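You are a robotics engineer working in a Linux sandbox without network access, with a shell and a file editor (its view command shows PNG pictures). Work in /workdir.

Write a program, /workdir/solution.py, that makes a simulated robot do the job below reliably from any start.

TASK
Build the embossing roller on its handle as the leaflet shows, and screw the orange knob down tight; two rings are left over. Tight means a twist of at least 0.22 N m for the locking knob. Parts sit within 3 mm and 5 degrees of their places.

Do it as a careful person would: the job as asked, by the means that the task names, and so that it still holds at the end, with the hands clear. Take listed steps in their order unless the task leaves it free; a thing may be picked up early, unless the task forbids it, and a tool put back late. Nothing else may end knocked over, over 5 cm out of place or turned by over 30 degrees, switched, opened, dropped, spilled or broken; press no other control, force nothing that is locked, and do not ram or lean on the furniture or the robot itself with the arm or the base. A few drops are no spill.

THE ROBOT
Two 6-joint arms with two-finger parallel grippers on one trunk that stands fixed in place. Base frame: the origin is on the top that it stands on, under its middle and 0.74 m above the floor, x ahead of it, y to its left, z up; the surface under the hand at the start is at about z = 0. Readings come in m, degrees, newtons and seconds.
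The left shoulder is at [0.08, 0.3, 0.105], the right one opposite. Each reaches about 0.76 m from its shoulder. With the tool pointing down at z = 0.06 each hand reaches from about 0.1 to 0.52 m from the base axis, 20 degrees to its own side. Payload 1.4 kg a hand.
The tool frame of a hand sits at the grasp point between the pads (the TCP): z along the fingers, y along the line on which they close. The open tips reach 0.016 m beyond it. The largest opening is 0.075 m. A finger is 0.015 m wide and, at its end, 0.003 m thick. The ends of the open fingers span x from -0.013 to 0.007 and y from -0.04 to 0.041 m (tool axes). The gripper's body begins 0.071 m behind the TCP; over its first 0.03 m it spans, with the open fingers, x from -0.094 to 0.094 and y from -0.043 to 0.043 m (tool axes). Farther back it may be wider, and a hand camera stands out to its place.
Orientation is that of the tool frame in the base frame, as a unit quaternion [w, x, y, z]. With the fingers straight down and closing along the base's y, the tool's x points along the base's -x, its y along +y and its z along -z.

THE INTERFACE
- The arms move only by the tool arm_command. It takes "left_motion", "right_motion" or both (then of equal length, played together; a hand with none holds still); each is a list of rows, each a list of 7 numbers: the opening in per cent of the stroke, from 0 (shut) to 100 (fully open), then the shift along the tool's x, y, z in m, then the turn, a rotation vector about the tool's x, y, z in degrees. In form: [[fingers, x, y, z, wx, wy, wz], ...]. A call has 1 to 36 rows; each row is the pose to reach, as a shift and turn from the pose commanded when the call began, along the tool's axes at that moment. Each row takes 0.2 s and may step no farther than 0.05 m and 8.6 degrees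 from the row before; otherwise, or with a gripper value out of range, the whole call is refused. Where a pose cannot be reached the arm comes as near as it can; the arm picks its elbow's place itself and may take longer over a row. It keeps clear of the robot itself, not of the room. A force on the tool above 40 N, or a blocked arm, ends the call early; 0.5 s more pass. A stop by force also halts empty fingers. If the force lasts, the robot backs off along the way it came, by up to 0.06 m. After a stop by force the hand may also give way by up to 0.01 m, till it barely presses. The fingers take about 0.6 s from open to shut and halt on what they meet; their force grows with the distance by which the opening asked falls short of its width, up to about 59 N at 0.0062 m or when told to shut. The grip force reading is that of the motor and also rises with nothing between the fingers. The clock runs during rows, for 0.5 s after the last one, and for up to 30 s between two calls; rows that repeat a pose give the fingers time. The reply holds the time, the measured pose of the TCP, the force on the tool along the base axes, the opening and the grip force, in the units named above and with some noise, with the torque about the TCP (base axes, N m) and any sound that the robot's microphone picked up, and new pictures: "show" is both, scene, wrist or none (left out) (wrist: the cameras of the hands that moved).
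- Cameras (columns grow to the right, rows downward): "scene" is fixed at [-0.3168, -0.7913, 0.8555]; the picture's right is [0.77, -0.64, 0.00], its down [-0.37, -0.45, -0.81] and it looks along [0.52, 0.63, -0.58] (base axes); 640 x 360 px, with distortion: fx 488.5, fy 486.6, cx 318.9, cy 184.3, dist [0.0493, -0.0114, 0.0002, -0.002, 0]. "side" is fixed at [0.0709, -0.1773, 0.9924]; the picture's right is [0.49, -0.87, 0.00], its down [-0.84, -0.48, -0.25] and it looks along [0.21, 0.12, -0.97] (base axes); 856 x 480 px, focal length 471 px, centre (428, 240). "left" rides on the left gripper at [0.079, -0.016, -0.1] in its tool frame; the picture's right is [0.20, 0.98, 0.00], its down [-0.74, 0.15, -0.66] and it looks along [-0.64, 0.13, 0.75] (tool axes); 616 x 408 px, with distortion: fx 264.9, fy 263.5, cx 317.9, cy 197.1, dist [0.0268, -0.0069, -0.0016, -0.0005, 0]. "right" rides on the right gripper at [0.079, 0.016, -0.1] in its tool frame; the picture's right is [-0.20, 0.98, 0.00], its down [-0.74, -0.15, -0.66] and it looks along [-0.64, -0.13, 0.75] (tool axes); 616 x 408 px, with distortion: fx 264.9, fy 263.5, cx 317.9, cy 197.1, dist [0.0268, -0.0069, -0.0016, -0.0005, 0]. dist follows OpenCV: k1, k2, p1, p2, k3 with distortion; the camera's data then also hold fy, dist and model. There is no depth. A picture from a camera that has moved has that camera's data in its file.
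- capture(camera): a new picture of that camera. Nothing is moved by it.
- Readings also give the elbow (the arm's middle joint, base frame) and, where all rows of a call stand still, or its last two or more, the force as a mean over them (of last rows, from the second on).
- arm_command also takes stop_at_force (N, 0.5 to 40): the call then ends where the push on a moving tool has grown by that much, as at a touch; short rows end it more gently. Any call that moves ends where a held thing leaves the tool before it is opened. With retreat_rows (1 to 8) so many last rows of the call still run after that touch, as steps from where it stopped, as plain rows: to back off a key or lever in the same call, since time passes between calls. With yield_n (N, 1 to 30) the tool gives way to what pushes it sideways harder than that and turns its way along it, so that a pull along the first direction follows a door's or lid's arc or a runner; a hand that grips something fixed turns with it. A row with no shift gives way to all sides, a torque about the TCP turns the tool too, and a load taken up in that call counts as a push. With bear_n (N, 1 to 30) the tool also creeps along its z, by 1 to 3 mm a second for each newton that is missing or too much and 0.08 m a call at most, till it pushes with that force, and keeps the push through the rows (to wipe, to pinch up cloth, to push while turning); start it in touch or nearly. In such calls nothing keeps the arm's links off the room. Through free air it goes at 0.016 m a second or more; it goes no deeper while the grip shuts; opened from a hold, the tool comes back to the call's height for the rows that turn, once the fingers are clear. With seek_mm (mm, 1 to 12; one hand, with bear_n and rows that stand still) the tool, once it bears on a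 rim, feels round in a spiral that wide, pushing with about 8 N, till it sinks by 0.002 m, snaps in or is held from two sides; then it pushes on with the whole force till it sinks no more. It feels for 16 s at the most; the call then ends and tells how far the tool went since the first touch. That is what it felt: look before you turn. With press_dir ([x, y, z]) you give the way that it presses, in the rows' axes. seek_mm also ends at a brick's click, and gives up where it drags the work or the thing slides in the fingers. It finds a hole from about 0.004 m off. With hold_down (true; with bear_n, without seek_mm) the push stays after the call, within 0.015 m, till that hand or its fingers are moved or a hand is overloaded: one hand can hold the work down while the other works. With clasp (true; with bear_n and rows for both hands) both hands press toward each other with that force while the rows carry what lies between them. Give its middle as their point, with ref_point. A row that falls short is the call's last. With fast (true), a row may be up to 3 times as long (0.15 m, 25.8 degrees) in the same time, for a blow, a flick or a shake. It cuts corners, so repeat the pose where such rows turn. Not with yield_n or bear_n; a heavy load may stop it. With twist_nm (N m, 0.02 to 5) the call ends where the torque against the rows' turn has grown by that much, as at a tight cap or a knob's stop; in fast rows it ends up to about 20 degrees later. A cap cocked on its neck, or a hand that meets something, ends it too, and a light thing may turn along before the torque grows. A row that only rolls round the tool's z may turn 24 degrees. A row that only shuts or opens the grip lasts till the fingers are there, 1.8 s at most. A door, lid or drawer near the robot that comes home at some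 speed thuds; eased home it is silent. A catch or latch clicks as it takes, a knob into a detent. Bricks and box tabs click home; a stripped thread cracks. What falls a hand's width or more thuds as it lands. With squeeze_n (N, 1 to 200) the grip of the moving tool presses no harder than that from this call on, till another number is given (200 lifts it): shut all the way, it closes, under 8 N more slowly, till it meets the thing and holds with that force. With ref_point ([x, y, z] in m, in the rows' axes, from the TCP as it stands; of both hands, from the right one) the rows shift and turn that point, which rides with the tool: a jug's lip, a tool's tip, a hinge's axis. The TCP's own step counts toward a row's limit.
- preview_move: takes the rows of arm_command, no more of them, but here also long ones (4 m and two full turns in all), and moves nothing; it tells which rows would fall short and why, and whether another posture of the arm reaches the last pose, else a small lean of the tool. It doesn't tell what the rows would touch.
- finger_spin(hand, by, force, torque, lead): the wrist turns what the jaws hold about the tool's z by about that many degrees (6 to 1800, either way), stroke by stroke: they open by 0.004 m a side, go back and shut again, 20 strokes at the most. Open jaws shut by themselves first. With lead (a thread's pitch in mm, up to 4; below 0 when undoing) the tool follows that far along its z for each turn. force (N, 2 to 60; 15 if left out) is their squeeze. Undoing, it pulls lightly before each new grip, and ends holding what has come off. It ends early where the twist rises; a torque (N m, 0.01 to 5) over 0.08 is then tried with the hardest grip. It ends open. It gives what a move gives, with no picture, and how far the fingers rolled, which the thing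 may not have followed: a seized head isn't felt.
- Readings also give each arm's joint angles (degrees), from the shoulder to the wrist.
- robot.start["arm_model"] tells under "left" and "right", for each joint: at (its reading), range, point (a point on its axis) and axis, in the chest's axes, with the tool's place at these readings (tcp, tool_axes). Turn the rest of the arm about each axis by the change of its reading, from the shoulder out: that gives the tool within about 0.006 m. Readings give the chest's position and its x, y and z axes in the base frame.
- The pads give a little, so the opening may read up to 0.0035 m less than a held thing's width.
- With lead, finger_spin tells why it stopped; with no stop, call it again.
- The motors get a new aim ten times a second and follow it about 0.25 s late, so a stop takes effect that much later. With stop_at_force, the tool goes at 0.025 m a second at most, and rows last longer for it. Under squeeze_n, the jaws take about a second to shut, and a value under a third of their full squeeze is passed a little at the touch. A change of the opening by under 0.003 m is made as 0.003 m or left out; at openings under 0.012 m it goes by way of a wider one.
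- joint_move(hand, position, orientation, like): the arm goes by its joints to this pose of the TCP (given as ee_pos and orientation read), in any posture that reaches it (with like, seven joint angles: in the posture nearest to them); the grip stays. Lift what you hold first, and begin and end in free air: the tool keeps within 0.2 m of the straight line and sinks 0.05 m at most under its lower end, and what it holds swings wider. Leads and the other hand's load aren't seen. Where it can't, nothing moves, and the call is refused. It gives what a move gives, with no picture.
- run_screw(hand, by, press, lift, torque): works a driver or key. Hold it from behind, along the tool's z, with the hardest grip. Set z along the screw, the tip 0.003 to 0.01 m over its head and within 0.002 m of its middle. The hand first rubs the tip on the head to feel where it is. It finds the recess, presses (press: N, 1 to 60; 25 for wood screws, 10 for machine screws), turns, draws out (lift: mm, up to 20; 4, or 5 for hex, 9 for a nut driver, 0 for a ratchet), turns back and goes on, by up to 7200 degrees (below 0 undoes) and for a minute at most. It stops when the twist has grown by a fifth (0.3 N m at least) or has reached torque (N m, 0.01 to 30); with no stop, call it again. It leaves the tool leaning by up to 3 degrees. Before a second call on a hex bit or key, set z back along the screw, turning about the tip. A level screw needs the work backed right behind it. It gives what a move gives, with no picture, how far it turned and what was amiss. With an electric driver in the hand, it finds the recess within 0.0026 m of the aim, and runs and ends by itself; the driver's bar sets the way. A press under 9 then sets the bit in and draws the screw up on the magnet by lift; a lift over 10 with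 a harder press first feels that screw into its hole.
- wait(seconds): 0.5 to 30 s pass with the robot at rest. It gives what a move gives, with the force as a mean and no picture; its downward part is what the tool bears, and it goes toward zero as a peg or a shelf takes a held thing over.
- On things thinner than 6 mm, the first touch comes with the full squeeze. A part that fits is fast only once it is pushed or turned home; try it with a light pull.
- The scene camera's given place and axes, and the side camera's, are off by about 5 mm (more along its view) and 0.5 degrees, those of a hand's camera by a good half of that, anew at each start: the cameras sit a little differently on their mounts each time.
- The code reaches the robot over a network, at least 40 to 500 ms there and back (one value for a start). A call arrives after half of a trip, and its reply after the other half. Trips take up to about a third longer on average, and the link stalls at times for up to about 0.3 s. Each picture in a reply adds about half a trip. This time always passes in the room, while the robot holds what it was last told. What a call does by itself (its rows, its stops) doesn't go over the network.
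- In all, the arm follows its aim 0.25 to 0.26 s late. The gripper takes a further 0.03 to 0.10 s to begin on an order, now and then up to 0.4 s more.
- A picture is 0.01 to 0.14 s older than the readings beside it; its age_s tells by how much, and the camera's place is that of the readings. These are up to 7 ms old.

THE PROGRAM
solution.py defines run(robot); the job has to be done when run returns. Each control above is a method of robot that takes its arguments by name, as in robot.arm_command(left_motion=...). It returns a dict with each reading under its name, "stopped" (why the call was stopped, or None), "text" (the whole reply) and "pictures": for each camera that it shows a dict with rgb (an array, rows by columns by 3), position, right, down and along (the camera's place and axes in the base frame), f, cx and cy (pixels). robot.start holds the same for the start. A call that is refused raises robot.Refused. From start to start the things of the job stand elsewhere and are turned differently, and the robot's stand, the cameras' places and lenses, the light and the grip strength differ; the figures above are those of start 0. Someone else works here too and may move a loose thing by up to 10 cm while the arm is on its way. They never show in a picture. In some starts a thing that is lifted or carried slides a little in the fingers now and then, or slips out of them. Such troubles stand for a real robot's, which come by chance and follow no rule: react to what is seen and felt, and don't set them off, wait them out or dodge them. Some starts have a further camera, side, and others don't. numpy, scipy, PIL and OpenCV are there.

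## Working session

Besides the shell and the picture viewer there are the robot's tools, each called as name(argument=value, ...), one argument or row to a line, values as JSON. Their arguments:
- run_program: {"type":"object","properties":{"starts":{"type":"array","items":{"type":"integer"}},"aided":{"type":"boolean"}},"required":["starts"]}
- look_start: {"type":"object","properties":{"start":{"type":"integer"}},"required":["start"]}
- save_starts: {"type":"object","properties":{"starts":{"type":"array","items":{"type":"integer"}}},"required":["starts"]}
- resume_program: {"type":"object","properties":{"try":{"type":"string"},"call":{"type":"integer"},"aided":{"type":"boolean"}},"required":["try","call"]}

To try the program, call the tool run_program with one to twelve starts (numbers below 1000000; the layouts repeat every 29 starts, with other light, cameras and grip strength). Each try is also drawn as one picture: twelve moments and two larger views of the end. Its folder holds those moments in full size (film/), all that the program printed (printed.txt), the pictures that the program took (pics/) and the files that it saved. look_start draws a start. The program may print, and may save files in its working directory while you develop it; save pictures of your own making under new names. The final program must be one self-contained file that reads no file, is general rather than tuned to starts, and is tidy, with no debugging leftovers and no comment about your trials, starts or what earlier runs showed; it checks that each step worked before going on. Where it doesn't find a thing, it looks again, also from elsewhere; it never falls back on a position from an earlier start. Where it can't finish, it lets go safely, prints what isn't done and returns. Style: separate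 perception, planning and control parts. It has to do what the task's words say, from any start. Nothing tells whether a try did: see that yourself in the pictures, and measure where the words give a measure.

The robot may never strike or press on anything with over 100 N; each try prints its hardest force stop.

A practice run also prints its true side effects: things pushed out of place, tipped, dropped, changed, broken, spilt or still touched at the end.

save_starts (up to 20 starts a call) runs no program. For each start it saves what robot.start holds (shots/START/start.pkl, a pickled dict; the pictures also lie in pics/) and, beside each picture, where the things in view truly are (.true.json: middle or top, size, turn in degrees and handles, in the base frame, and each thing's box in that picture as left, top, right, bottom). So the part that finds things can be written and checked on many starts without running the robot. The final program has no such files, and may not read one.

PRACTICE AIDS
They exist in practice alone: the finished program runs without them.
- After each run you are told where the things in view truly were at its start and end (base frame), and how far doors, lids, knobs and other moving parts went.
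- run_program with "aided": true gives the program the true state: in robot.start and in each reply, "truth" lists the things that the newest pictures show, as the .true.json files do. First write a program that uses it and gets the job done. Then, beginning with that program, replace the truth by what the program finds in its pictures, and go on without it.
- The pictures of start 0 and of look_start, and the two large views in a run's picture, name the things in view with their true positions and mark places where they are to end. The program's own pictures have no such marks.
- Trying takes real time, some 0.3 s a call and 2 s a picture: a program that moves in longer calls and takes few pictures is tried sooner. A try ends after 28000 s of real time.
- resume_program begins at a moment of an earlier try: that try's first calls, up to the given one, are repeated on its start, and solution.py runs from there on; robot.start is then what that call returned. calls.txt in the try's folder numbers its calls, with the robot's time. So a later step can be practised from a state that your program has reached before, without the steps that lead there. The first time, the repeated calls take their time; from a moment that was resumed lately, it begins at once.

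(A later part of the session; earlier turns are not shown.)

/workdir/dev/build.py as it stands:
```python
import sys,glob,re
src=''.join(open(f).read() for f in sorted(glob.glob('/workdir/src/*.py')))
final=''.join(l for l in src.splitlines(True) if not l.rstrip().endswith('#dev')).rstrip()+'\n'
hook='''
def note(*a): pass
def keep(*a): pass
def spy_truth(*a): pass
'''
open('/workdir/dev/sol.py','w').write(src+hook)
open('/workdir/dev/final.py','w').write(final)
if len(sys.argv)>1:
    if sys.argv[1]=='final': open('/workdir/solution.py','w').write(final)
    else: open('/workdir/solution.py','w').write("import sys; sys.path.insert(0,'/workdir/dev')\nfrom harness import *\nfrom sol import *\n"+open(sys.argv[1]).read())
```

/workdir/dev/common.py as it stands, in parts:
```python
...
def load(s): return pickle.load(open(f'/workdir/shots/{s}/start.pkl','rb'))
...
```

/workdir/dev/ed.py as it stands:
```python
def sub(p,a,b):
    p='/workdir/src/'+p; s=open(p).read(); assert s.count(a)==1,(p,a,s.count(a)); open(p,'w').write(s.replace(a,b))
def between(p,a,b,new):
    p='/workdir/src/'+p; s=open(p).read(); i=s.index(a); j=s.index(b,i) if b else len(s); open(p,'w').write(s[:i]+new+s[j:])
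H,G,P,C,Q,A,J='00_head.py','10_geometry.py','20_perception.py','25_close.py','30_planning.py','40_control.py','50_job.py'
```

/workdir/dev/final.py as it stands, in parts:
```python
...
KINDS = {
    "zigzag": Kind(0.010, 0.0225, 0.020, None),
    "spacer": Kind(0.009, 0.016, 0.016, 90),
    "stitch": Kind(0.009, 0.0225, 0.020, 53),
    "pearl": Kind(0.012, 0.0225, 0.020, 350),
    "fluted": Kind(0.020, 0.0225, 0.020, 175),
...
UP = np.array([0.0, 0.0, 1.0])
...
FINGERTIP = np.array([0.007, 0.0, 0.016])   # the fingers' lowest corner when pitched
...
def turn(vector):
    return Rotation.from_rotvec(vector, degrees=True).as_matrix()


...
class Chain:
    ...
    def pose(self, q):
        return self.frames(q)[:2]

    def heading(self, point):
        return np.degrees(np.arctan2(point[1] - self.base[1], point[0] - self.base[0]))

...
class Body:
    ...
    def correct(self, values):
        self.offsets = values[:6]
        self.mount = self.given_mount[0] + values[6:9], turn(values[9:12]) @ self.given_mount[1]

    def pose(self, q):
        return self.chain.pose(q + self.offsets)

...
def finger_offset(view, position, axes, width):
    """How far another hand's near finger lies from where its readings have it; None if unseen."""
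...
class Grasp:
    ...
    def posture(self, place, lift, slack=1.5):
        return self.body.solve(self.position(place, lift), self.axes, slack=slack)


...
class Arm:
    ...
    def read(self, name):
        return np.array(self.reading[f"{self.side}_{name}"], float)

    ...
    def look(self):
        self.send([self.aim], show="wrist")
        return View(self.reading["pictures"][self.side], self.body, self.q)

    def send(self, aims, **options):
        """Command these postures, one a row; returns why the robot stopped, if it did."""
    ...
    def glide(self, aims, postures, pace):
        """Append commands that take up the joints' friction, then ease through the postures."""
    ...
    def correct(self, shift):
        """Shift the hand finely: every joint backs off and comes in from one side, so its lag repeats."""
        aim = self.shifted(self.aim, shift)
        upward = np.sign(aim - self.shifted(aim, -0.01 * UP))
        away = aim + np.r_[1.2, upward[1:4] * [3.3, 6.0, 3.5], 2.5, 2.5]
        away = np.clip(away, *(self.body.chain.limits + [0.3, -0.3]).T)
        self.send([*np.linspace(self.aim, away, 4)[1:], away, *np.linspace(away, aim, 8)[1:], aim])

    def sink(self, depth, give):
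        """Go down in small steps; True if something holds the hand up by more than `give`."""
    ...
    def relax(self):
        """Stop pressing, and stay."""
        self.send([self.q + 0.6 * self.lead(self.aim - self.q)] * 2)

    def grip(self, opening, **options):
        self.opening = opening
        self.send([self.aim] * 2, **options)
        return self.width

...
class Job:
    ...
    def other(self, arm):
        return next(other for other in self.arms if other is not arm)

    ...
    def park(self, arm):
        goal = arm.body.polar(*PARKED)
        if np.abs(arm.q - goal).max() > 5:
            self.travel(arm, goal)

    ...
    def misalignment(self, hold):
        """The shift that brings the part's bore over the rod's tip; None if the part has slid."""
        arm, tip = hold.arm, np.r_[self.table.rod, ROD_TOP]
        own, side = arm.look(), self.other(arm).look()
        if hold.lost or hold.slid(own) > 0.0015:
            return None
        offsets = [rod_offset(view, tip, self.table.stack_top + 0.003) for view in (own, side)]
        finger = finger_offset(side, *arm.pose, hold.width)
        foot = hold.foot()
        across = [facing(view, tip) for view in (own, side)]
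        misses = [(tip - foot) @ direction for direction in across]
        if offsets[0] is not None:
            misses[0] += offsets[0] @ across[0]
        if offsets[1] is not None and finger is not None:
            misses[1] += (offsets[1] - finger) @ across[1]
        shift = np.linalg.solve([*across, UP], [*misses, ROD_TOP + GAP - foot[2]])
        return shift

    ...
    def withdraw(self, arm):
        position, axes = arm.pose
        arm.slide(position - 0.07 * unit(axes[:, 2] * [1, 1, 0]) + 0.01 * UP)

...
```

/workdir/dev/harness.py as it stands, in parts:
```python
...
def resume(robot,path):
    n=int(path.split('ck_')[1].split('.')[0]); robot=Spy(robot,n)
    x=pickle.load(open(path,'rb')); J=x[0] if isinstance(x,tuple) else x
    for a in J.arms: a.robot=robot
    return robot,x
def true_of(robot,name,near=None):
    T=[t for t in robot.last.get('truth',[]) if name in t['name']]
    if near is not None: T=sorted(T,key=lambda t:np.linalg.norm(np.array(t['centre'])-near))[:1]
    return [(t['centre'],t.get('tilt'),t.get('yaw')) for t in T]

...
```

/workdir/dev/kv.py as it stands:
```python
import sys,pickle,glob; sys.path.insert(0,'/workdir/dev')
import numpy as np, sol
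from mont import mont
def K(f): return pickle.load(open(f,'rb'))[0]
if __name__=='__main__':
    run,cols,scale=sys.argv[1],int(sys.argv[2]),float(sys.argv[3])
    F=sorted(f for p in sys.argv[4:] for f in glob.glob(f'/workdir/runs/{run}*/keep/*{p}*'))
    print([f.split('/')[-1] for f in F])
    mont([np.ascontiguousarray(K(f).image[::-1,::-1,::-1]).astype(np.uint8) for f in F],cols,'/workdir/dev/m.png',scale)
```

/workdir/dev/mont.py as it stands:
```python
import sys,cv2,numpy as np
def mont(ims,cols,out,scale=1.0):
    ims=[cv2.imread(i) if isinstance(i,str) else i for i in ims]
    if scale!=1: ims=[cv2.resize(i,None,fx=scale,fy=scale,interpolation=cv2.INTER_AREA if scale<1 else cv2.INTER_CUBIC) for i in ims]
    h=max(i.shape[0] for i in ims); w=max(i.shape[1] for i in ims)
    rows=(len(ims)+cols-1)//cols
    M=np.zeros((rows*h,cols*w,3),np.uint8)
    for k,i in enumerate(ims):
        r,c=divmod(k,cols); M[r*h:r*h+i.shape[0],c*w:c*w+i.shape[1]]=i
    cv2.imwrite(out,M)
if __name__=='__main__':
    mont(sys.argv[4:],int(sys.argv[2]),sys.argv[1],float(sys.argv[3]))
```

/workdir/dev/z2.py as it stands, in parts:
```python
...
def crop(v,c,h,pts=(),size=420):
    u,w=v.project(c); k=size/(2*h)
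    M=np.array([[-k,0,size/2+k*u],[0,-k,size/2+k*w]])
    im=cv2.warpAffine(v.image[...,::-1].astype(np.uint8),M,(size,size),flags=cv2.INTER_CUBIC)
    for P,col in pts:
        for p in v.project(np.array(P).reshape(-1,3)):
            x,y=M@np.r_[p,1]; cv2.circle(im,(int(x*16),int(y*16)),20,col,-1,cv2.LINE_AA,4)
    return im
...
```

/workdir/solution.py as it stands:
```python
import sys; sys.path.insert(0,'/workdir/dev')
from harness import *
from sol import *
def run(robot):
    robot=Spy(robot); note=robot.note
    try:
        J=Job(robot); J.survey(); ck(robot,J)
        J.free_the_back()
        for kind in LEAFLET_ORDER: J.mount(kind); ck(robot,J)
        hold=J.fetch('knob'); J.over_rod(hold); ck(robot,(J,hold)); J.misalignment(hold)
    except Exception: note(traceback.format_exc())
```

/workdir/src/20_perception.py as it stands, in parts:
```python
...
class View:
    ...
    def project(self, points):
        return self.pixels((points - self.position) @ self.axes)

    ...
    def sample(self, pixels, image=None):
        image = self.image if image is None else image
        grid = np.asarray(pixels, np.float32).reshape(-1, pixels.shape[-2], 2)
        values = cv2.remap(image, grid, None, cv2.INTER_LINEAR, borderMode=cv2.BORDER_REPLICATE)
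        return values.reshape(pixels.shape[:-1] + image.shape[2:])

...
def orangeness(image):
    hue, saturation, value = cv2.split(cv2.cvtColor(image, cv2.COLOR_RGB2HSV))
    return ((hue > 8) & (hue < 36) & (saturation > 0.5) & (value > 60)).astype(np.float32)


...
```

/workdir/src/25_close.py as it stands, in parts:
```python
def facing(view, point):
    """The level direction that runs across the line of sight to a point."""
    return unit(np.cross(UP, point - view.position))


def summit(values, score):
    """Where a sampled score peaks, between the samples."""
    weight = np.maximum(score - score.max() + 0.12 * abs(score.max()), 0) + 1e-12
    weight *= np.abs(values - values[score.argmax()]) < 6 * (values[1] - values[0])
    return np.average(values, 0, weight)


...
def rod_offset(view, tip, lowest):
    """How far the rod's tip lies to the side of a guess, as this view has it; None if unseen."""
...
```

View /workdir/dev/m.png

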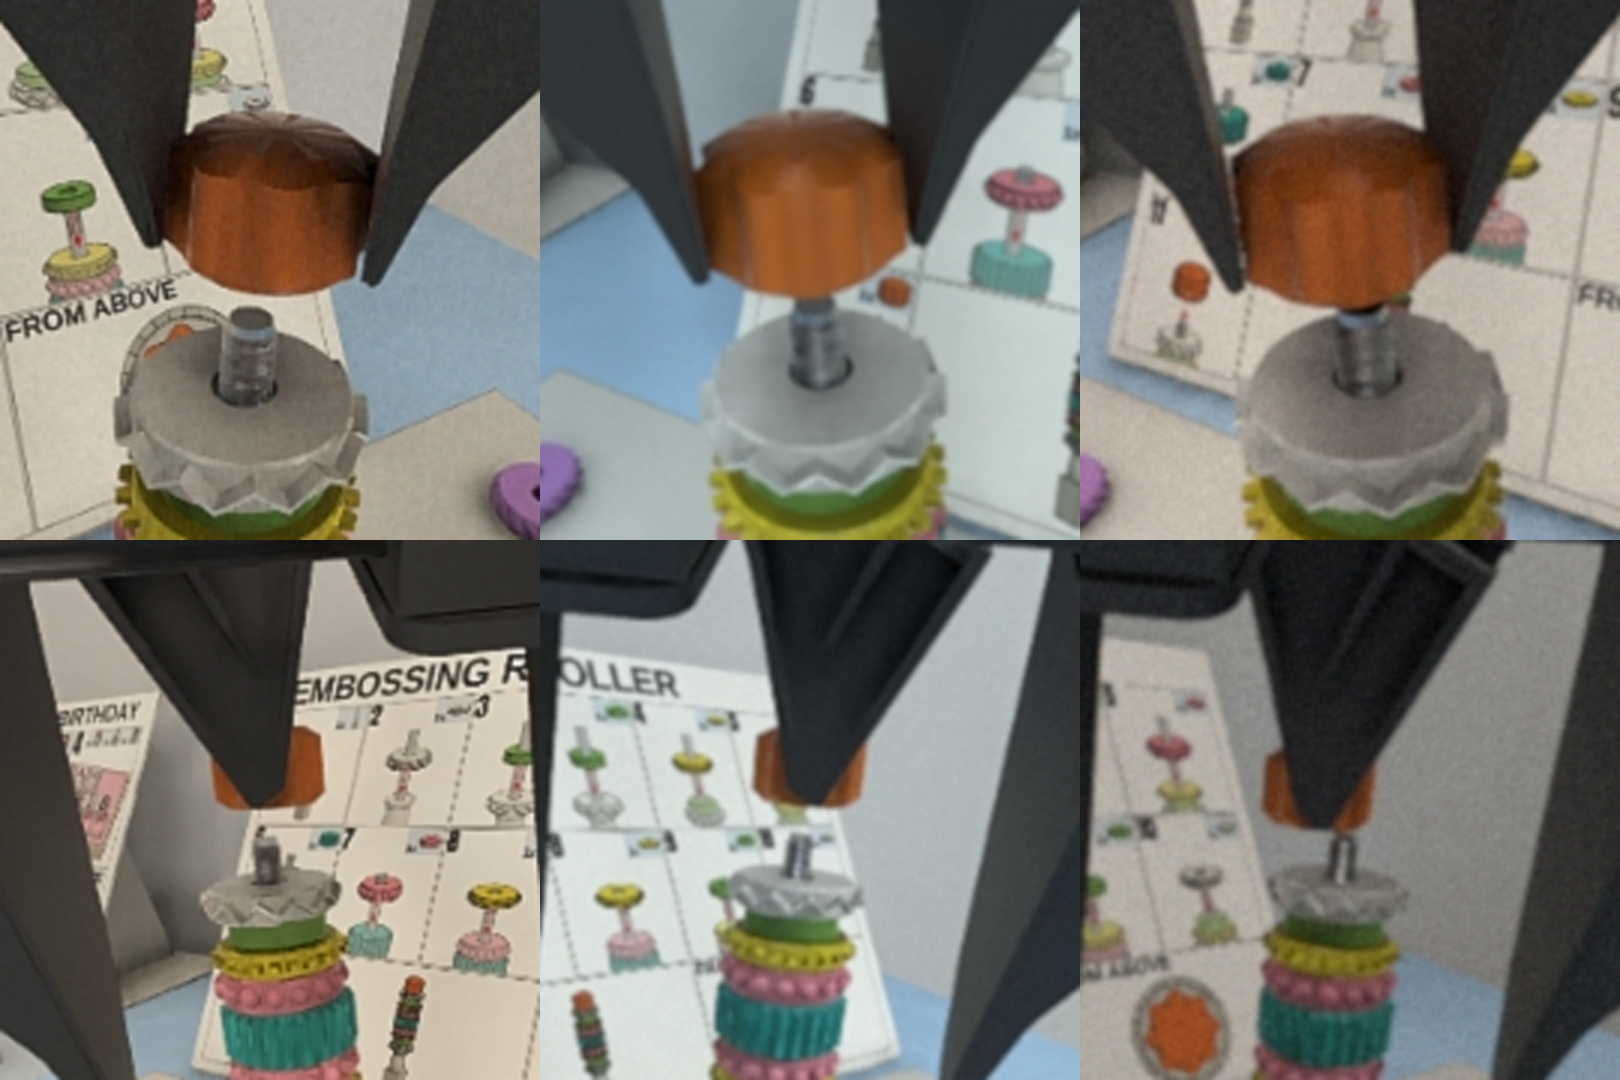

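```bash
cd /workdir/dev && cat >> ../src/25_close.py <<'E'
def knob_offset(view, foot):
    """How far the knob's foot lies from a guess, from its outline in a side view; None if unseen."""
    knob, across = KINDS["knob"], facing(view, foot)
    orange = orangeness(view.image)
    steps = np.arange(-0.012, 0.012, 0.00025)
    heights = np.linspace(0.005, 0.012, 8)[:, None] * UP

    def share(points):
        return view.sample(view.project(points), orange).mean(-1)

    middles = foot + steps[:, None, None] * across + heights
    score = sum(sign * share(middles + side * (0.98 * knob.radius - sign * depth) * across)
                for side in (-1, 1) for sign in (-1, 1) for depth in (0.0005, 0.001, 0.002)) / 6
    note("knob_offset", score.max(), summit(steps, score))  #dev
    return summit(steps, score) * across if score.max() > 0.4 else None


E
python3 build.py && cat > z5.py <<'E'
from z2 import *
ims=[]
for f in ['013_start0/keep/0531_own_knob.pkl','013_start0/keep/0534_own_knob.pkl','014_start1/keep/0419_own_knob.pkl']+[x[14:] for x in glob.glob('/workdir/runs/014_start8/keep/*own_knob*')]:
    (own,side,top,w,tip,st),T=pickle.load(open('/workdir/runs/'+f,'rb'))
    p,R=own.body.pose(own.q); foot=p+R@top-.024*UP
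    k=knob_offset(side,foot); r=rod_offset(side,tip,st+.003); a=facing(side,tip)
    kn=[t for t in T if 'knob' in t['name']][0]; H=[t for t in T if 'handle' in t['name']][0]
    print('meas',((tip+r)-(foot+k))@a*1e3,'true',(np.array(H['centre'])-kn['centre'])@a*1e3,kn,H)
    ims.append(crop(side,tip,45,[([foot+k+s*a*.0177+UP*z for s in (-1,1) for z in (0,.005,.012,.024)],(0,255,0)),([tip+r+s*a*.0046-UP*z for s in (-1,1) for z in (0,.007)],(0,0,255))]))
mont(ims,4,'m.png')
E
python3 z5.py
```

```text
knob_offset 0.6836548 -0.005946291422250491
rod_offset 0.9267986 0.0014634194900657233
meas 6.815508436324768 true 7.098908182979244 {'name': 'locking knob', 'centre': [0.387, -0.018, 0.22], 'size': [0.036, 0.036, 0.024], 'yaw': -72.0, 'tilt': 2, 'foot_top_z': [0.208, 0.232]} {'name': 'roller handle', 'centre': [0.385, -0.01, 0.103], 'size': [0.03, 0.03, 0.196], 'yaw': -90.0, 'tilt': 0, 'foot_top_z': [0.005, 0.201]}
knob_offset 0.72617596 -0.005851928570113249
rod_offset 0.9246329 0.0017505914088149041
meas 3.945176377585513 true 3.5408051717250997 {'name': 'locking knob', 'centre': [0.387, -0.013, 0.224], 'size': [0.036, 0.036, 0.024], 'yaw': -72.0, 'tilt': 2, 'foot_top_z': [0.211, 0.236]} {'name': 'roller handle', 'centre': [0.385, -0.01, 0.103], 'size': [0.03, 0.03, 0.196], 'yaw': -90.0, 'tilt': 0, 'foot_top_z': [0.005, 0.201]}
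knob_offset 0.5541789 -8.048470919427282e-05
rod_offset 0.89413095 0.0015275351558680973
meas 0.4470476300058892 true 0.0 {'name': 'locking knob', 'centre': [0.385, -0.01, 0.223], 'size': [0.036, 0.036, 0.024], 'yaw': -35.0, 'tilt': 1, 'foot_top_z': [0.211, 0.236]} {'name': 'roller handle', 'centre': [0.385, -0.01, 0.103], 'size': [0.03, 0.03, 0.196], 'yaw': -90.0, 'tilt': 0, 'foot_top_z': [0.005, 0.201]}
knob_offset 0.6779582 0.009622163175218284
rod_offset 0.88359827 -0.0009435620275362918
meas -10.650764954724572 true -9.898182297446416 {'name': 'locking knob', 'centre': [0.392, -0.003, 0.215], 'size': [0.036, 0.036, 0.024], 'yaw': 19.0, 'tilt': 1, 'foot_top_z': [0.203, 0.227]} {'name': 'roller handle', 'centre': [0.385, -0.01, 0.103], 'size': [0.03, 0.03, 0.196], 'yaw': -90.0, 'tilt': 0, 'foot_top_z': [0.005, 0.201]}
```

View /workdir/dev/m.png

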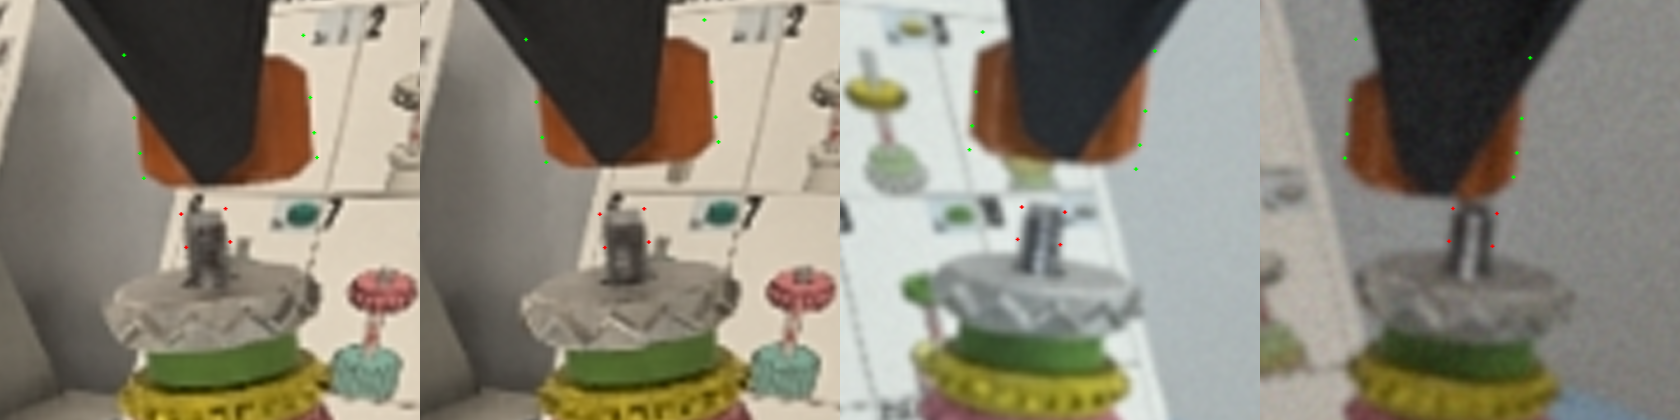

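```bash
cd /workdir/dev && python3 - <<'E'
from ed import *
sub(J,'''        finger = finger_offset(side, *arm.pose, hold.width)
        foot = hold.foot()
''','''        foot = hold.foot()
        finger = knob_offset(side, foot) if hold.kind == "knob" else finger_offset(side, *arm.pose, hold.width)
''')
E
cat > e6.py <<'E'
def run(robot):
    robot,(J,hold)=resume(robot,'/workdir/runs/014_start1/ck_417.pkl'); note=robot.note; keep=robot.keep; T=J.table
    try:
        a=hold.arm; o=J.other(a); h=a.body.chain.heading(T.rod); ahead=turn([0,0,h])[:,0]
        for _ in range(6):
            s=J.misalignment(hold)
            if np.linalg.norm(s[:2])<0.001 and abs(s[2])<0.004: break
            a.correct(s)
        ck(robot,(J,hold))
        note('blocked',a.sink(0.033,0.005),hold.foot()); keep('own',a.look()); keep('obs',o.look()); note(sol.spy_truth('knob'),true_of(robot,'knob'))
        note([t for t in robot.last['truth'] if 'knob' in t['name'] or 'handle' in t['name']])
        ck(robot,(J,hold))
    except Exception: note(traceback.format_exc())
E
python3 build.py e6.py
```

```text
(no output)
```

resume_program(
  try="014_start1",
  call=417,
  aided=true,
)

```text
start 1: the program ran to its end; ended at 815 s after 21 calls; force stops 0; side effects: roller knob is still touched; picture: runs/015_start1/film.png
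truly, at the start (base frame, m): zigzag ring middle [0.272, -0.101, 0.005], turned 4.0 degrees; spacer ring middle [0.36, 0.178, 0.005], turned 115.0 degrees; stitch ring middle [0.321, -0.197, 0.005], turned -91.0 degrees; pearl ring middle [0.416, 0.284, 0.006], turned 146.0 degrees; fluted ring middle [0.448, 0.067, 0.01], turned -131.0 degrees; pearl ring middle [0.204, 0.001, 0.006], turned -33.0 degrees; stitch ring middle [0.297, 0.037, 0.005], turned -51.0 degrees; spacer ring middle [0.478, -0.048, 0.005], turned -11.0 degrees; zigzag ring middle [0.2, 0.145, 0.005], turned -8.0 degrees; locking knob middle [0.356, -0.351, 0.012], turned -74.0 degrees; l-letter tile middle [0.404, 0.396, 0.011], turned -97.0 degrees; rope ring middle [0.445, -0.224, 0.006], turned 63.0 degrees; rope ring middle [0.449, 0.197, 0.006], turned 100.0 degrees; y-letter tile middle [0.338, 0.396, 0.011], turned 179.0 degrees; y-letter tile middle [0.464, 0.393, 0.011], turned 98.0 degrees; i-letter tile middle [0.4, 0.448, 0.011], turned 178.0 degrees
truly, at the end (base frame, m): zigzag ring middle [0.384, -0.01, 0.092], turned 2.0 degrees; spacer ring middle [0.384, -0.01, 0.102], turned 96.0 degrees; stitch ring middle [0.383, -0.01, 0.163], turned -72.0 degrees; pearl ring middle [0.384, -0.01, 0.121], turned 104.0 degrees; fluted ring middle [0.384, -0.01, 0.137], turned 176.0 degrees; pearl ring middle [0.383, -0.01, 0.153], turned -55.0 degrees; stitch ring middle [0.384, -0.01, 0.11], turned -54.0 degrees; spacer ring middle [0.383, -0.01, 0.172], turned -2.0 degrees; zigzag ring middle [0.383, -0.01, 0.182], turned -38.0 degrees; locking knob middle [0.383, -0.009, 0.208], turned -35.0 degrees; roller handle middle [0.384, -0.01, 0.103], turned -90.0 degrees; rope ring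 middle [0.449, 0.197, 0.006], turned 100.0 degrees; leaflet middle [0.62, -0.066, 0.133], turned -88.0 degrees; rope ring middle [0.445, -0.224, 0.006], turned 63.0 degrees; h-letter tile middle [0.272, 0.392, 0.011], turned -89.0 degrees; y-letter tile middle [0.338, 0.396, 0.011], turned 179.0 degrees
```

```bash
cd /workdir && cut -c1-400 runs/015_start1/dev.txt; cd dev; python3 kv.py 015 2 1 _own.pkl _obs
```

```text
[419 t787] slid 0.6813 width 0.0351
[419 t787] rod_offset 0.41069898 6.236e-05
[419 t787] rod_offset 0.8971352 0.001717
[419 t787] knob_offset 0.5152588 0.0009508
[419 t787] shift [-2.0953  1.1168  1.6222] true ([([0.385, -0.01, 0.223], 1, -35.0)], [([0.385, -0.01, 0.103], 0, -90.0)])
[422 t793] slid 0.6067 width 0.0351
[422 t793] rod_offset 0.38822538 0.000219
[422 t793] rod_offset 0.91273695 0.001215
[422 t793] knob_offset 0.5630493 0.00104
[422 t793] shift [-0.6912  0.8407  0.5077] true ([([0.383, -0.009, 0.224], 1, -35.0)], [([0.385, -0.01, 0.103], 0, -90.0)])
[425 t798] slid 0.4676 width 0.0351
[425 t798] rod_offset 0.37658176 -0.0004682
[425 t798] rod_offset 0.89128983 0.001751
[425 t798] knob_offset 0.53822833 0.000594
[425 t798] shift [ 1.2429 -0.9617 -0.2584] true ([([0.383, -0.007, 0.225], 1, -35.0)], [([0.385, -0.01, 0.103], 0, -90.0)])
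[428 t804] slid 0.5322 width 0.0351
[428 t804] rod_offset 0.3411143 0.0002387
[428 t804] rod_offset 0.86906064 0.002064
[428 t804] knob_offset 0.591451 0.001073
[428 t804] shift [-0.5684  0.1298 -0.2658] true ([([0.384, -0.008, 0.225], 1, -35.0)], [([0.385, -0.01, 0.103], 0, -90.0)])
[428 t804] CHECKPOINT
[429 t805] sink 3 -0.7739 [1.9 2.9 2.9]
[430 t806] sink 6 -0.6554 [2.1 3.2 2.3]
[431 t807] sink 9 -0.8392 [2.  3.2 3.2]
[432 t808] sink 12 -0.4221 [2.6 3.2 2.6]
[433 t809] sink 15 1.384 [2.  2.7 2.4]
[434 t810] sink 18 2.102 [1.8 2.8 2.5]
[435 t812] sink 21 3.547 [2.2 2.9 3. ]
[436 t813] sink 24 6.161 [2.  2.4 4. ]
[436 t813] blocked True [ 0.3749 -0.0035  0.1955]
[438 t815] ([([0.383, -0.009, 0.208], 1, -35.0)], [([0.384, -0.01, 0.103], 1, -90.0)]) [([0.383, -0.009, 0.208], 1, -35.0)]
[438 t815] [{'name': 'locking knob', 'centre': [0.383, -0.009, 0.208], 'size': [0.036, 0.036, 0.024], 'yaw': -35.0, 'tilt': 1, 'foot_top_z': [0.196, 0.22]}, {'name': 'roller handle', 'centre': [0.384, -0.01, 0.103], 'size': [0.03, 0.03, 0.196], 'yaw': -90.0, 'tilt': 1, 'foot_top_z': [0.005, 0.201]}]
[438 t815] CHECKPOINT
['0437_own.pkl', '0438_obs.pkl']
```

View /workdir/dev/m.png

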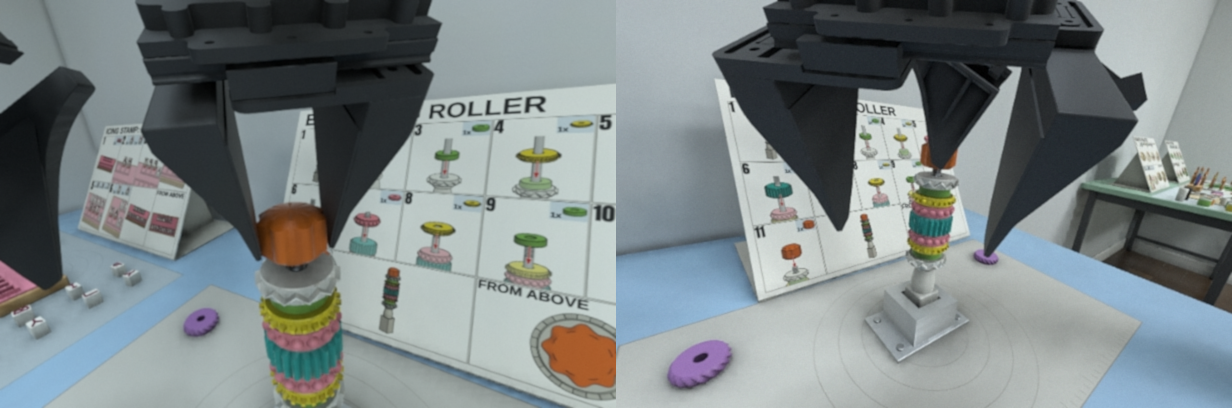

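```bash
cd /workdir/dev && cat > e7.py <<'E'
def run(robot):
    robot,(J,hold)=resume(robot,'/workdir/runs/015_start1/ck_438.pkl'); note=robot.note; keep=robot.keep; T=J.table
    try:
        a=hold.arm; o=J.other(a); b=a.body; h=b.chain.heading(T.rod)
        J.park(o)
        p,R=a.pose; tip=p+R@FINGERTIP; c=tip[:2]+0.001*turn([0,0,h])[:2,0]; z=tip[2]
        note('centre',c,z,'rod',T.rod,'pitch',hold.pitch)
        def arc(s0,s1,z): 
            Q=[Grasp(b,h+s,hold.pitch,0).posture(c,z,3) for s in np.linspace(s0,s1,13)]
            return None if any(q is None for q in Q) else np.array(Q)
        hi=max(s for s in range(5,70,5) if arc(0,s,z) is not None); lo=min(s for s in range(-5,-70,-5) if arc(0,s,z) is not None)
        note('range',lo,hi)
        def go(Q,**k):
            aims=[a.aim]; a.glide(aims,Q,0.02); st=a.send(aims[1:]+aims[-1:],**k); return st
        def log(tag):
            p,R=a.pose; t=p+R@FINGERTIP
            K=[t for t in robot.last['truth'] if 'knob' in t['name']]; H=true_of(robot,'handle')
            note(tag,'tip',((t-np.r_[c,z])*1e3).round(1),'head',round(np.degrees(np.arctan2(R[1,1],R[0,1]))-90-h,1),'M',a.read('moment')[2],'F',a.read('ft_force'),'w',a.width,(a.aim-a.q).round(1),[(k['centre'],k['yaw'],k['tilt']) for k in K],H)
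        go(arc(0,lo,z-0.004),show='wrist'); log('first')
        for i in range(12):
            a.grip(0.055,show='wrist'); log('open')
            go(arc(lo,hi,z+0.002),show='wrist'); log('back')
            a.grip(0,squeeze_n=40,show='wrist'); log('shut')
            go(arc(hi,lo,z-0.004),show='wrist'); log('turn')
        keep('own',a.look())
        ck(robot,(J,hold,c,z,lo,hi))
    except Exception: note(traceback.format_exc())
E
python3 build.py e7.py
```

```text
(no output)
```

resume_program(
  try="015_start1",
  call=438,
  aided=true,
)

```text
start 1: the program ran to its end; ended at 824 s after 3 calls; force stops 0; side effects: none; picture: runs/016_start1/film.png
truly, at the start (base frame, m): zigzag ring middle [0.272, -0.101, 0.005], turned 4.0 degrees; spacer ring middle [0.36, 0.178, 0.005], turned 115.0 degrees; stitch ring middle [0.321, -0.197, 0.005], turned -91.0 degrees; pearl ring middle [0.416, 0.284, 0.006], turned 146.0 degrees; fluted ring middle [0.448, 0.067, 0.01], turned -131.0 degrees; pearl ring middle [0.204, 0.001, 0.006], turned -33.0 degrees; stitch ring middle [0.297, 0.037, 0.005], turned -51.0 degrees; spacer ring middle [0.478, -0.048, 0.005], turned -11.0 degrees; zigzag ring middle [0.2, 0.145, 0.005], turned -8.0 degrees; locking knob middle [0.356, -0.351, 0.012], turned -74.0 degrees; l-letter tile middle [0.404, 0.396, 0.011], turned -97.0 degrees; rope ring middle [0.445, -0.224, 0.006], turned 63.0 degrees; rope ring middle [0.449, 0.197, 0.006], turned 100.0 degrees; y-letter tile middle [0.338, 0.396, 0.011], turned 179.0 degrees; y-letter tile middle [0.464, 0.393, 0.011], turned 98.0 degrees; i-letter tile middle [0.4, 0.448, 0.011], turned 178.0 degrees
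truly, at the end (base frame, m): zigzag ring middle [0.385, -0.01, 0.092], turned 1.0 degrees; spacer ring middle [0.385, -0.01, 0.101], turned 96.0 degrees; stitch ring middle [0.385, -0.01, 0.163], turned -72.0 degrees; pearl ring middle [0.385, -0.01, 0.121], turned 104.0 degrees; fluted ring middle [0.385, -0.01, 0.137], turned 175.0 degrees; pearl ring middle [0.385, -0.01, 0.153], turned -55.0 degrees; stitch ring middle [0.385, -0.01, 0.11], turned -54.0 degrees; spacer ring middle [0.385, -0.01, 0.172], turned -2.0 degrees; zigzag ring middle [0.385, -0.01, 0.182], turned -38.0 degrees; locking knob middle [0.385, -0.01, 0.207], turned -78.0 degrees; roller handle middle [0.385, -0.01, 0.103], turned -90.0 degrees; y-letter tile middle [0.338, 0.396, 0.011], turned 179.0 degrees; h-letter tile middle [0.272, 0.392, 0.011], turned -89.0 degrees; l-letter tile middle [0.404, 0.396, 0.011], turned -97.0 degrees; b-letter tile middle [0.338, 0.45, 0.011], turned -97.0 degrees; rope ring middle [0.449, 0.197, 0.006], turned 100.0 degrees
```

```bash
cd /workdir && cut -c1-260 runs/016_start1/dev.txt
```

```text
[439 t819] move left err [-0.4487 -0.539  -0.7424] [ 0.27 -0.1   0.25 -0.1   0.27  0.22]
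[439 t819] centre [ 0.373  -0.0028] 0.1954 rod [ 0.3745 -0.0025] pitch 28
[439 t819] range -45 45
[440 t822] first tip [-2.4  1.7 -0.4] head -44.2 M 0.06 F [-3.4 -3.1 -1.6] w 0.0351 [ 0.4  1.3 -0.8  0.7  1.4  1.2] [([0.384, -0.013, 0.208], -78.0, 1)] [([0.385, -0.011, 0.103], 1, -91.0)]
[441 t824] open tip [-1.4  0.8 -0. ] head -45 M 0.01 F [-1.6 -1.9 -1.5] w 0.055 [ 0.4  1.3 -0.9  0.7  0.8  0.5] [([0.385, -0.01, 0.207], -78.0, 0)] [([0.385, -0.01, 0.103], 0, -90.0)]
[441 t824] Traceback (most recent call last):
  File "solution.py", line 25, in run
    go(arc(lo,hi,z+0.002),show='wrist'); log('back')
    ~~^^^^^^^^^^^^^^^^^^^^^^^^^^^^^^^^^
  File "solution.py", line 17, in go
    aims=[a.aim]; a.glide(aims,Q,0.02); st=a.send(aims[1:]+aims[-1:],**k); return st
                  ~~~~~~~^^^^^^^^^^^^^
  File "/workdir/dev/sol.py", line 768, in glide
    leads = self.lead(np.gradient(postures, axis=0) * (len(postures) - 1))
                      ~~~~~~~~~~~^^^^^^^^^^^^^^^^^^
    axes = _nx.normalize_axis_tuple(axis, N)
    axis = tuple(normalize_axis_index(ax, ndim, argname) for ax in axis)
    axis = tuple(normalize_axis_index(ax, ndim, argname) for ax in axis)
                 ~~~~~~~~~~~~~~~~~~~~^^^^^^^^^^^^^^^^^^^
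numpy.exceptions.AxisError: axis 0 is out of bounds for array of dimension 0
```

```bash
cd /workdir/dev && sed -i 's/if arc(0,s,z) is not None/if arc(0,s,z+0.002) is not None/g' e7.py && python3 build.py e7.py
```

```text
(no output)
```

resume_program(
  try="015_start1",
  call=438,
  aided=true,
)

```text
start 1: the program ran to its end; ended at 987 s after 51 calls; force stops 0; side effects: roller knob is still touched; picture: runs/017_start1/film.png
truly, at the start (base frame, m): zigzag ring middle [0.272, -0.101, 0.005], turned 4.0 degrees; spacer ring middle [0.36, 0.178, 0.005], turned 115.0 degrees; stitch ring middle [0.321, -0.197, 0.005], turned -91.0 degrees; pearl ring middle [0.416, 0.284, 0.006], turned 146.0 degrees; fluted ring middle [0.448, 0.067, 0.01], turned -131.0 degrees; pearl ring middle [0.204, 0.001, 0.006], turned -33.0 degrees; stitch ring middle [0.297, 0.037, 0.005], turned -51.0 degrees; spacer ring middle [0.478, -0.048, 0.005], turned -11.0 degrees; zigzag ring middle [0.2, 0.145, 0.005], turned -8.0 degrees; locking knob middle [0.356, -0.351, 0.012], turned -74.0 degrees; l-letter tile middle [0.404, 0.396, 0.011], turned -97.0 degrees; rope ring middle [0.445, -0.224, 0.006], turned 63.0 degrees; rope ring middle [0.449, 0.197, 0.006], turned 100.0 degrees; y-letter tile middle [0.338, 0.396, 0.011], turned 179.0 degrees; y-letter tile middle [0.464, 0.393, 0.011], turned 98.0 degrees; i-letter tile middle [0.4, 0.448, 0.011], turned 178.0 degrees
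truly, at the end (base frame, m): zigzag ring middle [0.385, -0.011, 0.092], turned 2.0 degrees; spacer ring middle [0.385, -0.011, 0.101], turned 98.0 degrees; stitch ring middle [0.385, -0.012, 0.163], turned -69.0 degrees; pearl ring middle [0.385, -0.011, 0.121], turned 107.0 degrees; fluted ring middle [0.385, -0.011, 0.137], turned 178.0 degrees; pearl ring middle [0.385, -0.011, 0.153], turned -52.0 degrees; stitch ring middle [0.385, -0.011, 0.11], turned -52.0 degrees; spacer ring middle [0.385, -0.012, 0.172], turned -1.0 degrees; zigzag ring middle [0.385, -0.012, 0.182], turned -38.0 degrees; locking knob middle [0.385, -0.012, 0.204], turned 60.0 degrees; roller handle middle [0.385, -0.011, 0.103], turned -91.0 degrees; y-letter tile middle [0.338, 0.396, 0.011], turned 179.0 degrees; h-letter tile middle [0.272, 0.392, 0.011], turned -89.0 degrees; l-letter tile middle [0.404, 0.396, 0.011], turned -97.0 degrees; b-letter tile middle [0.338, 0.45, 0.011], turned -97.0 degrees; v-letter tile middle [0.277, 0.45, 0.011], turned 93.0 degrees
```

```bash
cd /workdir && cut -c1-200 runs/017_start1/dev.txt | grep -v open
```

```text
[439 t819] move left err [-0.5713 -0.1905 -0.9257] [ 0.1  -0.09  0.27 -0.09  0.09  0.05]
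[439 t819] centre [ 0.373  -0.0028] 0.1954 rod [ 0.3745 -0.0025] pitch 28
[439 t819] range -40 40
[440 t822] first tip [-2.5  1.3 -0.5] head -39.3 M 0.05 F [-3.1 -2.6 -2. ] w 0.0351 [ 0.3  1.6 -1.3  1.   1.2  1.1] [([0.384, -0.013, 0.208], -73.0, 1)] [([0.385, -0.011, 0.103], 1, -91.0)]
[442 t829] back tip [ 0.2 -1.7  3.7] head 40 M -0.05 F [-3.2 -1.3 -2.6] w 0.055 [-0.1  1.  -0.8  0.4 -0.7 -0.3] [([0.385, -0.01, 0.207], -72.0, 0)] [([0.385, -0.01, 0.103], 0, -90.0)]
[443 t831] shut tip [ 0.6 -1.2  3.5] head 40.1 M 0 F [-2.8 -2.4  0.7] w 0.0347 [-0.1  0.7 -0.5  0.3 -0.7 -0.2] [([0.381, -0.01, 0.208], -72.0, 1)] [([0.383, -0.01, 0.103], 1, -90.0)]
[444 t836] turn tip [-0.5  2.1  2.6] head -39.6 M 0.07 F [-2.2 -2.5  0.3] w 0.0347 [ 0.4  1.4 -0.5  0.9  1.   0.9] [([0.384, -0.012, 0.207], -152.0, 1)] [([0.385, -0.011, 0.103], 1, -91.0)]
[446 t843] back tip [ 0.1 -1.5  3.1] head 39.8 M -0.01 F [-3.6 -2.1 -3.9] w 0.055 [-0.2  0.8 -0.6  0.2 -0.8 -0.6] [([0.385, -0.01, 0.207], -152.0, 0)] [([0.385, -0.01, 0.103], 0, -90.0)]
[447 t845] shut tip [ 0.2 -1.4  3.1] head 39.9 M -0.01 F [-2.2 -1.  -0.6] w 0.0347 [-0.2  0.8 -0.7  0.4 -0.8 -0.5] [([0.38, -0.01, 0.207], -151.0, 1)] [([0.383, -0.01, 0.103], 1, -90.0)]
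[448 t850] turn tip [-0.9  2.   2.1] head -39.6 M 0.05 F [-3.3 -2.6 -0.7] w 0.0347 [ 0.4  1.6 -0.9  1.1  1.1  0.9] [([0.384, -0.012, 0.207], 129.0, 1)] [([0.385, -0.011, 0.103], 1, -91.0)]
[450 t856] back tip [ 0.5 -2.2  3.7] head 39.9 M 0 F [-3.7 -2.2 -3. ] w 0.055 [-0.1  1.3 -1.3  0.7 -0.8 -0.4] [([0.385, -0.01, 0.207], 130.0, 0)] [([0.385, -0.01, 0.103], 0, -90.0)]
[451 t858] shut tip [ 0.6 -2.1  3.6] head 40.1 M 0 F [-2.3 -1.3  0.1] w 0.0351 [-0.1  0.9 -0.6  0.2 -0.8 -0.2] [([0.381, -0.01, 0.207], 130.0, 1)] [([0.383, -0.01, 0.103], 1, -90.0)]
[452 t863] turn tip [-0.8  2.3  3. ] head -39.6 M 0.08 F [-2.2 -2.2 -0.4] w 0.0351 [ 0.3  1.5 -0.5  0.9  0.9  0.9] [([0.385, -0.012, 0.206], 51.0, 1)] [([0.385, -0.011, 0.103], 1, -91.0)]
[454 t870] back tip [-0.4 -1.4  2.9] head 39.9 M -0.03 F [-3.9 -1.4 -2.8] w 0.055 [-0.2  1.3 -1.5  0.8 -0.7 -0.5] [([0.385, -0.01, 0.206], 51.0, 0)] [([0.385, -0.01, 0.103], 0, -91.0)]
[455 t872] shut tip [-0.  -1.6  4.2] head 40.2 M -0.02 F [-2.5 -1.7  0.2] w 0.0351 [-0.1  1.2 -1.1  0.6 -0.6 -0.2] [([0.38, -0.01, 0.207], 51.0, 2)] [([0.383, -0.01, 0.103], 1, -90.0)]
[456 t877] turn tip [-0.8  2.1  3.3] head -39.5 M 0.06 F [-2.5 -2.9 -0.2] w 0.0347 [ 0.3  1.9 -1.1  1.4  1.   1. ] [([0.384, -0.012, 0.206], -28.0, 1)] [([0.385, -0.011, 0.103], 1, -91.0)]
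[458 t884] back tip [-0.3 -1.7  3.4] head 40 M -0.08 F [-4.6 -2.1 -3.8] w 0.055 [-0.3  1.3 -1.4  0.7 -1.  -0.4] [([0.385, -0.01, 0.206], -28.0, 0)] [([0.385, -0.01, 0.103], 0, -91.0)]
[459 t885] shut tip [ 0.5 -1.   4. ] head 40.3 M 0.02 F [-2.4 -0.9 -0.3] w 0.0347 [-0.2  0.9 -0.5  0.4 -0.8 -0.1] [([0.381, -0.01, 0.206], -28.0, 1)] [([0.383, -0.01, 0.103], 1, -90.0)]
[460 t890] turn tip [-1.   1.3  3.2] head -39.3 M 0.09 F [-2.2 -3.  -0.3] w 0.0347 [ 0.4  2.  -1.3  1.4  1.   1.2] [([0.384, -0.013, 0.206], -107.0, 1)] [([0.385, -0.011, 0.103], 1, -91.0)]
[462 t897] back tip [ 0.5 -0.7  4. ] head 39.8 M -0.05 F [-2.5 -1.4 -2. ] w 0.055 [-0.1  1.3 -1.3  1.  -0.7 -0.7] [([0.385, -0.01, 0.206], -107.0, 0)] [([0.385, -0.01, 0.103], 0, -90.0)]
[463 t899] shut tip [ 0.7 -0.7  4.1] head 40.1 M -0.04 F [-2.5 -0.2 -1.2] w 0.0347 [-0.1  1.3 -1.3  1.  -0.6 -0.3] [([0.381, -0.01, 0.206], -107.0, 1)] [([0.383, -0.01, 0.103], 1, -90.0)]
[464 t904] turn tip [-0.5  1.8  3.3] head -39.5 M 0.06 F [-2.7 -4.   0.4] w 0.0347 [ 0.3  1.6 -0.8  1.1  0.8  1. ] [([0.384, -0.012, 0.206], 174.0, 1)] [([0.385, -0.011, 0.103], 1, -91.0)]
[466 t910] back tip [ 0.2 -1.5  4. ] head 39.9 M -0.03 F [-2.8 -2.5 -2.6] w 0.055 [-0.1  1.2 -1.1  0.7 -0.7 -0.5] [([0.385, -0.01, 0.205], 174.0, 0)] [([0.385, -0.01, 0.103], 0, -90.0)]
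[467 t912] shut tip [ 0.2 -1.5  4.1] head 40.1 M -0.05 F [-2.6 -1.  -0.4] w 0.0347 [-0.1  1.2 -1.1  0.6 -0.6 -0.2] [([0.381, -0.01, 0.206], 174.0, 1)] [([0.383, -0.01, 0.103], 1, -90.0)]
[468 t918] turn tip [-0.4  2.1  3.2] head -39.5 M 0.07 F [-0.9 -2.2  0. ] w 0.0347 [ 0.3  1.5 -0.6  1.   0.9  1. ] [([0.385, -0.012, 0.205], 95.0, 1)] [([0.385, -0.011, 0.103], 1, -91.0)]
[470 t924] back tip [ 0.6 -1.3  4.1] head 40 M -0.08 F [-2.5 -1.4 -2.2] w 0.055 [-0.1  1.1 -0.8  0.6 -0.8 -0.4] [([0.385, -0.01, 0.205], 95.0, 0)] [([0.385, -0.01, 0.103], 0, -91.0)]
[471 t926] shut tip [ 0.5 -1.2  4.2] head 40.3 M 0.02 F [-3.1 -1.5  0.3] w 0.0347 [-0.1  1.1 -0.9  0.6 -0.7 -0.1] [([0.381, -0.01, 0.205], 96.0, 1)] [([0.383, -0.01, 0.103], 1, -90.0)]
[472 t931] turn tip [0.1 1.7 3.4] head -39.4 M 0.09 F [-1.5 -2.2  0. ] w 0.0347 [ 0.4  1.6 -0.7  1.1  0.9  1.2] [([0.385, -0.012, 0.205], 16.0, 1)] [([0.385, -0.011, 0.103], 1, -91.0)]
[474 t938] back tip [ 0.1 -2.1  3.2] head 39.9 M -0.05 F [-4.3 -1.1 -2.6] w 0.055 [-0.1  1.4 -1.7  1.  -0.7 -0.4] [([0.385, -0.01, 0.205], 16.0, 0)] [([0.385, -0.01, 0.103], 0, -90.0)]
[475 t940] shut tip [ 0.6 -2.1  4. ] head 40.1 M 0 F [-3.  -0.9  0.2] w 0.0347 [-0.   1.  -0.8  0.4 -0.6 -0.1] [([0.381, -0.01, 0.205], 16.0, 1)] [([0.383, -0.01, 0.103], 1, -90.0)]
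[476 t944] turn tip [-0.5  2.1  3.2] head -39.6 M 0.13 F [-2.9 -2.8  0.5] w 0.0347 [ 0.2  1.6 -0.7  1.1  0.7  0.9] [([0.385, -0.012, 0.205], -63.0, 1)] [([0.385, -0.011, 0.103], 1, -91.0)]
[478 t951] back tip [ 0.9 -1.8  4. ] head 39.9 M 0 F [-2.4 -1.1 -2.2] w 0.055 [-0.   1.3 -1.3  0.9 -0.7 -0.4] [([0.385, -0.01, 0.204], -63.0, 0)] [([0.385, -0.01, 0.103], 0, -91.0)]
[479 t953] shut tip [ 0.5 -2.3  3.8] head 40.1 M -0.01 F [-4.1 -2.1  0.3] w 0.0347 [-0.   1.3 -1.3  0.7 -0.7 -0.2] [([0.381, -0.01, 0.205], -63.0, 1)] [([0.383, -0.01, 0.103], 1, -90.0)]
[480 t958] turn tip [-0.7  2.   3. ] head -39.5 M 0.09 F [-2.7 -3.5  0.3] w 0.0347 [ 0.2  1.6 -0.7  1.   0.7  1. ] [([0.385, -0.012, 0.204], -142.0, 1)] [([0.385, -0.011, 0.103], 1, -91.0)]
[482 t964] back tip [ 0.1 -1.6  3.9] head 39.9 M -0.02 F [-3.2 -2.7 -3.1] w 0.055 [-0.1  1.1 -1.   0.6 -0.7 -0.5] [([0.385, -0.01, 0.204], -142.0, 0)] [([0.385, -0.01, 0.103], 0, -91.0)]
[483 t966] shut tip [ 0.2 -1.6  4. ] head 40 M -0.05 F [-2.3 -2.3 -0.5] w 0.0347 [-0.1  1.1 -0.9  0.5 -0.6 -0.3] [([0.381, -0.01, 0.204], -141.0, 1)] [([0.383, -0.01, 0.103], 1, -90.0)]
[484 t971] turn tip [-0.1  2.3  3.1] head -39.5 M 0.09 F [-1.5 -3.4 -0.2] w 0.0347 [ 0.3  1.6 -0.8  1.3  0.8  1. ] [([0.385, -0.012, 0.204], 139.0, 1)] [([0.385, -0.011, 0.103], 1, -91.0)]
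[486 t978] back tip [-0.3 -1.8  3.4] head 39.9 M -0.07 F [-3.7 -2.  -3.5] w 0.055 [-0.2  1.3 -1.4  0.8 -0.8 -0.5] [([0.385, -0.01, 0.204], 140.0, 0)] [([0.385, -0.01, 0.103], 0, -91.0)]
[487 t980] shut tip [-0.  -1.5  4.2] head 40.2 M 0.01 F [-1.8  0.5 -0.7] w 0.0347 [-0.2  1.  -0.6  0.3 -0.8 -0.2] [([0.38, -0.01, 0.204], 140.0, 2)] [([0.383, -0.01, 0.103], 1, -90.0)]
[488 t985] turn tip [0.1 1.9 3.7] head -39.6 M 0.08 F [ 0.2 -1.7  0.1] w 0.0347 [ 0.3  1.9 -1.1  1.5  0.7  1. ] [([0.385, -0.012, 0.204], 61.0, 1)] [([0.385, -0.011, 0.103], 1, -91.0)]
[489 t986] CHECKPOINT
```

```bash
cd /workdir/dev && cat > e8.py <<'E'
def run(robot):
    robot,(J,hold,c,z,lo,hi)=resume(robot,'/workdir/runs/017_start1/ck_489.pkl'); note=robot.note; keep=robot.keep; T=J.table
    try:
        a=hold.arm; o=J.other(a); b=a.body; h=b.chain.heading(T.rod)
        def arc(s0,s1,z): 
            Q=[Grasp(b,h+s,hold.pitch,0).posture(c,z,2) for s in np.linspace(s0,s1,13)]
            return None if any(q is None for q in Q) else np.array(Q)
        def go(Q,**k):
            aims=[a.aim]; a.glide(aims,Q,0.02); st=a.send(aims[1:]+aims[-1:],**k); return st
        def log(tag):
            p,R=a.pose; t=p+R@FINGERTIP
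            K=[t for t in robot.last['truth'] if 'knob' in t['name']]; H=true_of(robot,'handle')
            note(tag,'tip',((t-np.r_[c,z])*1e3).round(1),'head',round(np.degrees(np.arctan2(R[1,1],R[0,1]))-90-h,1),'M',a.read('moment')[2],'F',a.read('ft_force'),'w',a.width,(a.aim-a.q).round(1),[(k['centre'],k['yaw'],k['tilt']) for k in K],H)
        for i in range(22):
            a.grip(0.055)
            go(arc(lo,hi,z-0.002))
            a.grip(0,squeeze_n=40)
            ck(robot,(J,hold,c,z,lo,hi))
            st=go(arc(hi,lo,z-0.004),show='wrist',twist_nm=0.3); log('turn')
            if st: break
        keep('own',a.look()); log('end')
        ck(robot,(J,hold,c,z,lo,hi))
        a.relax(); a.grip(0.055); J.withdraw(a); a.look(); log('end')
    except Exception: note(traceback.format_exc())
E
python3 build.py e8.py
```

```text
(no output)
```

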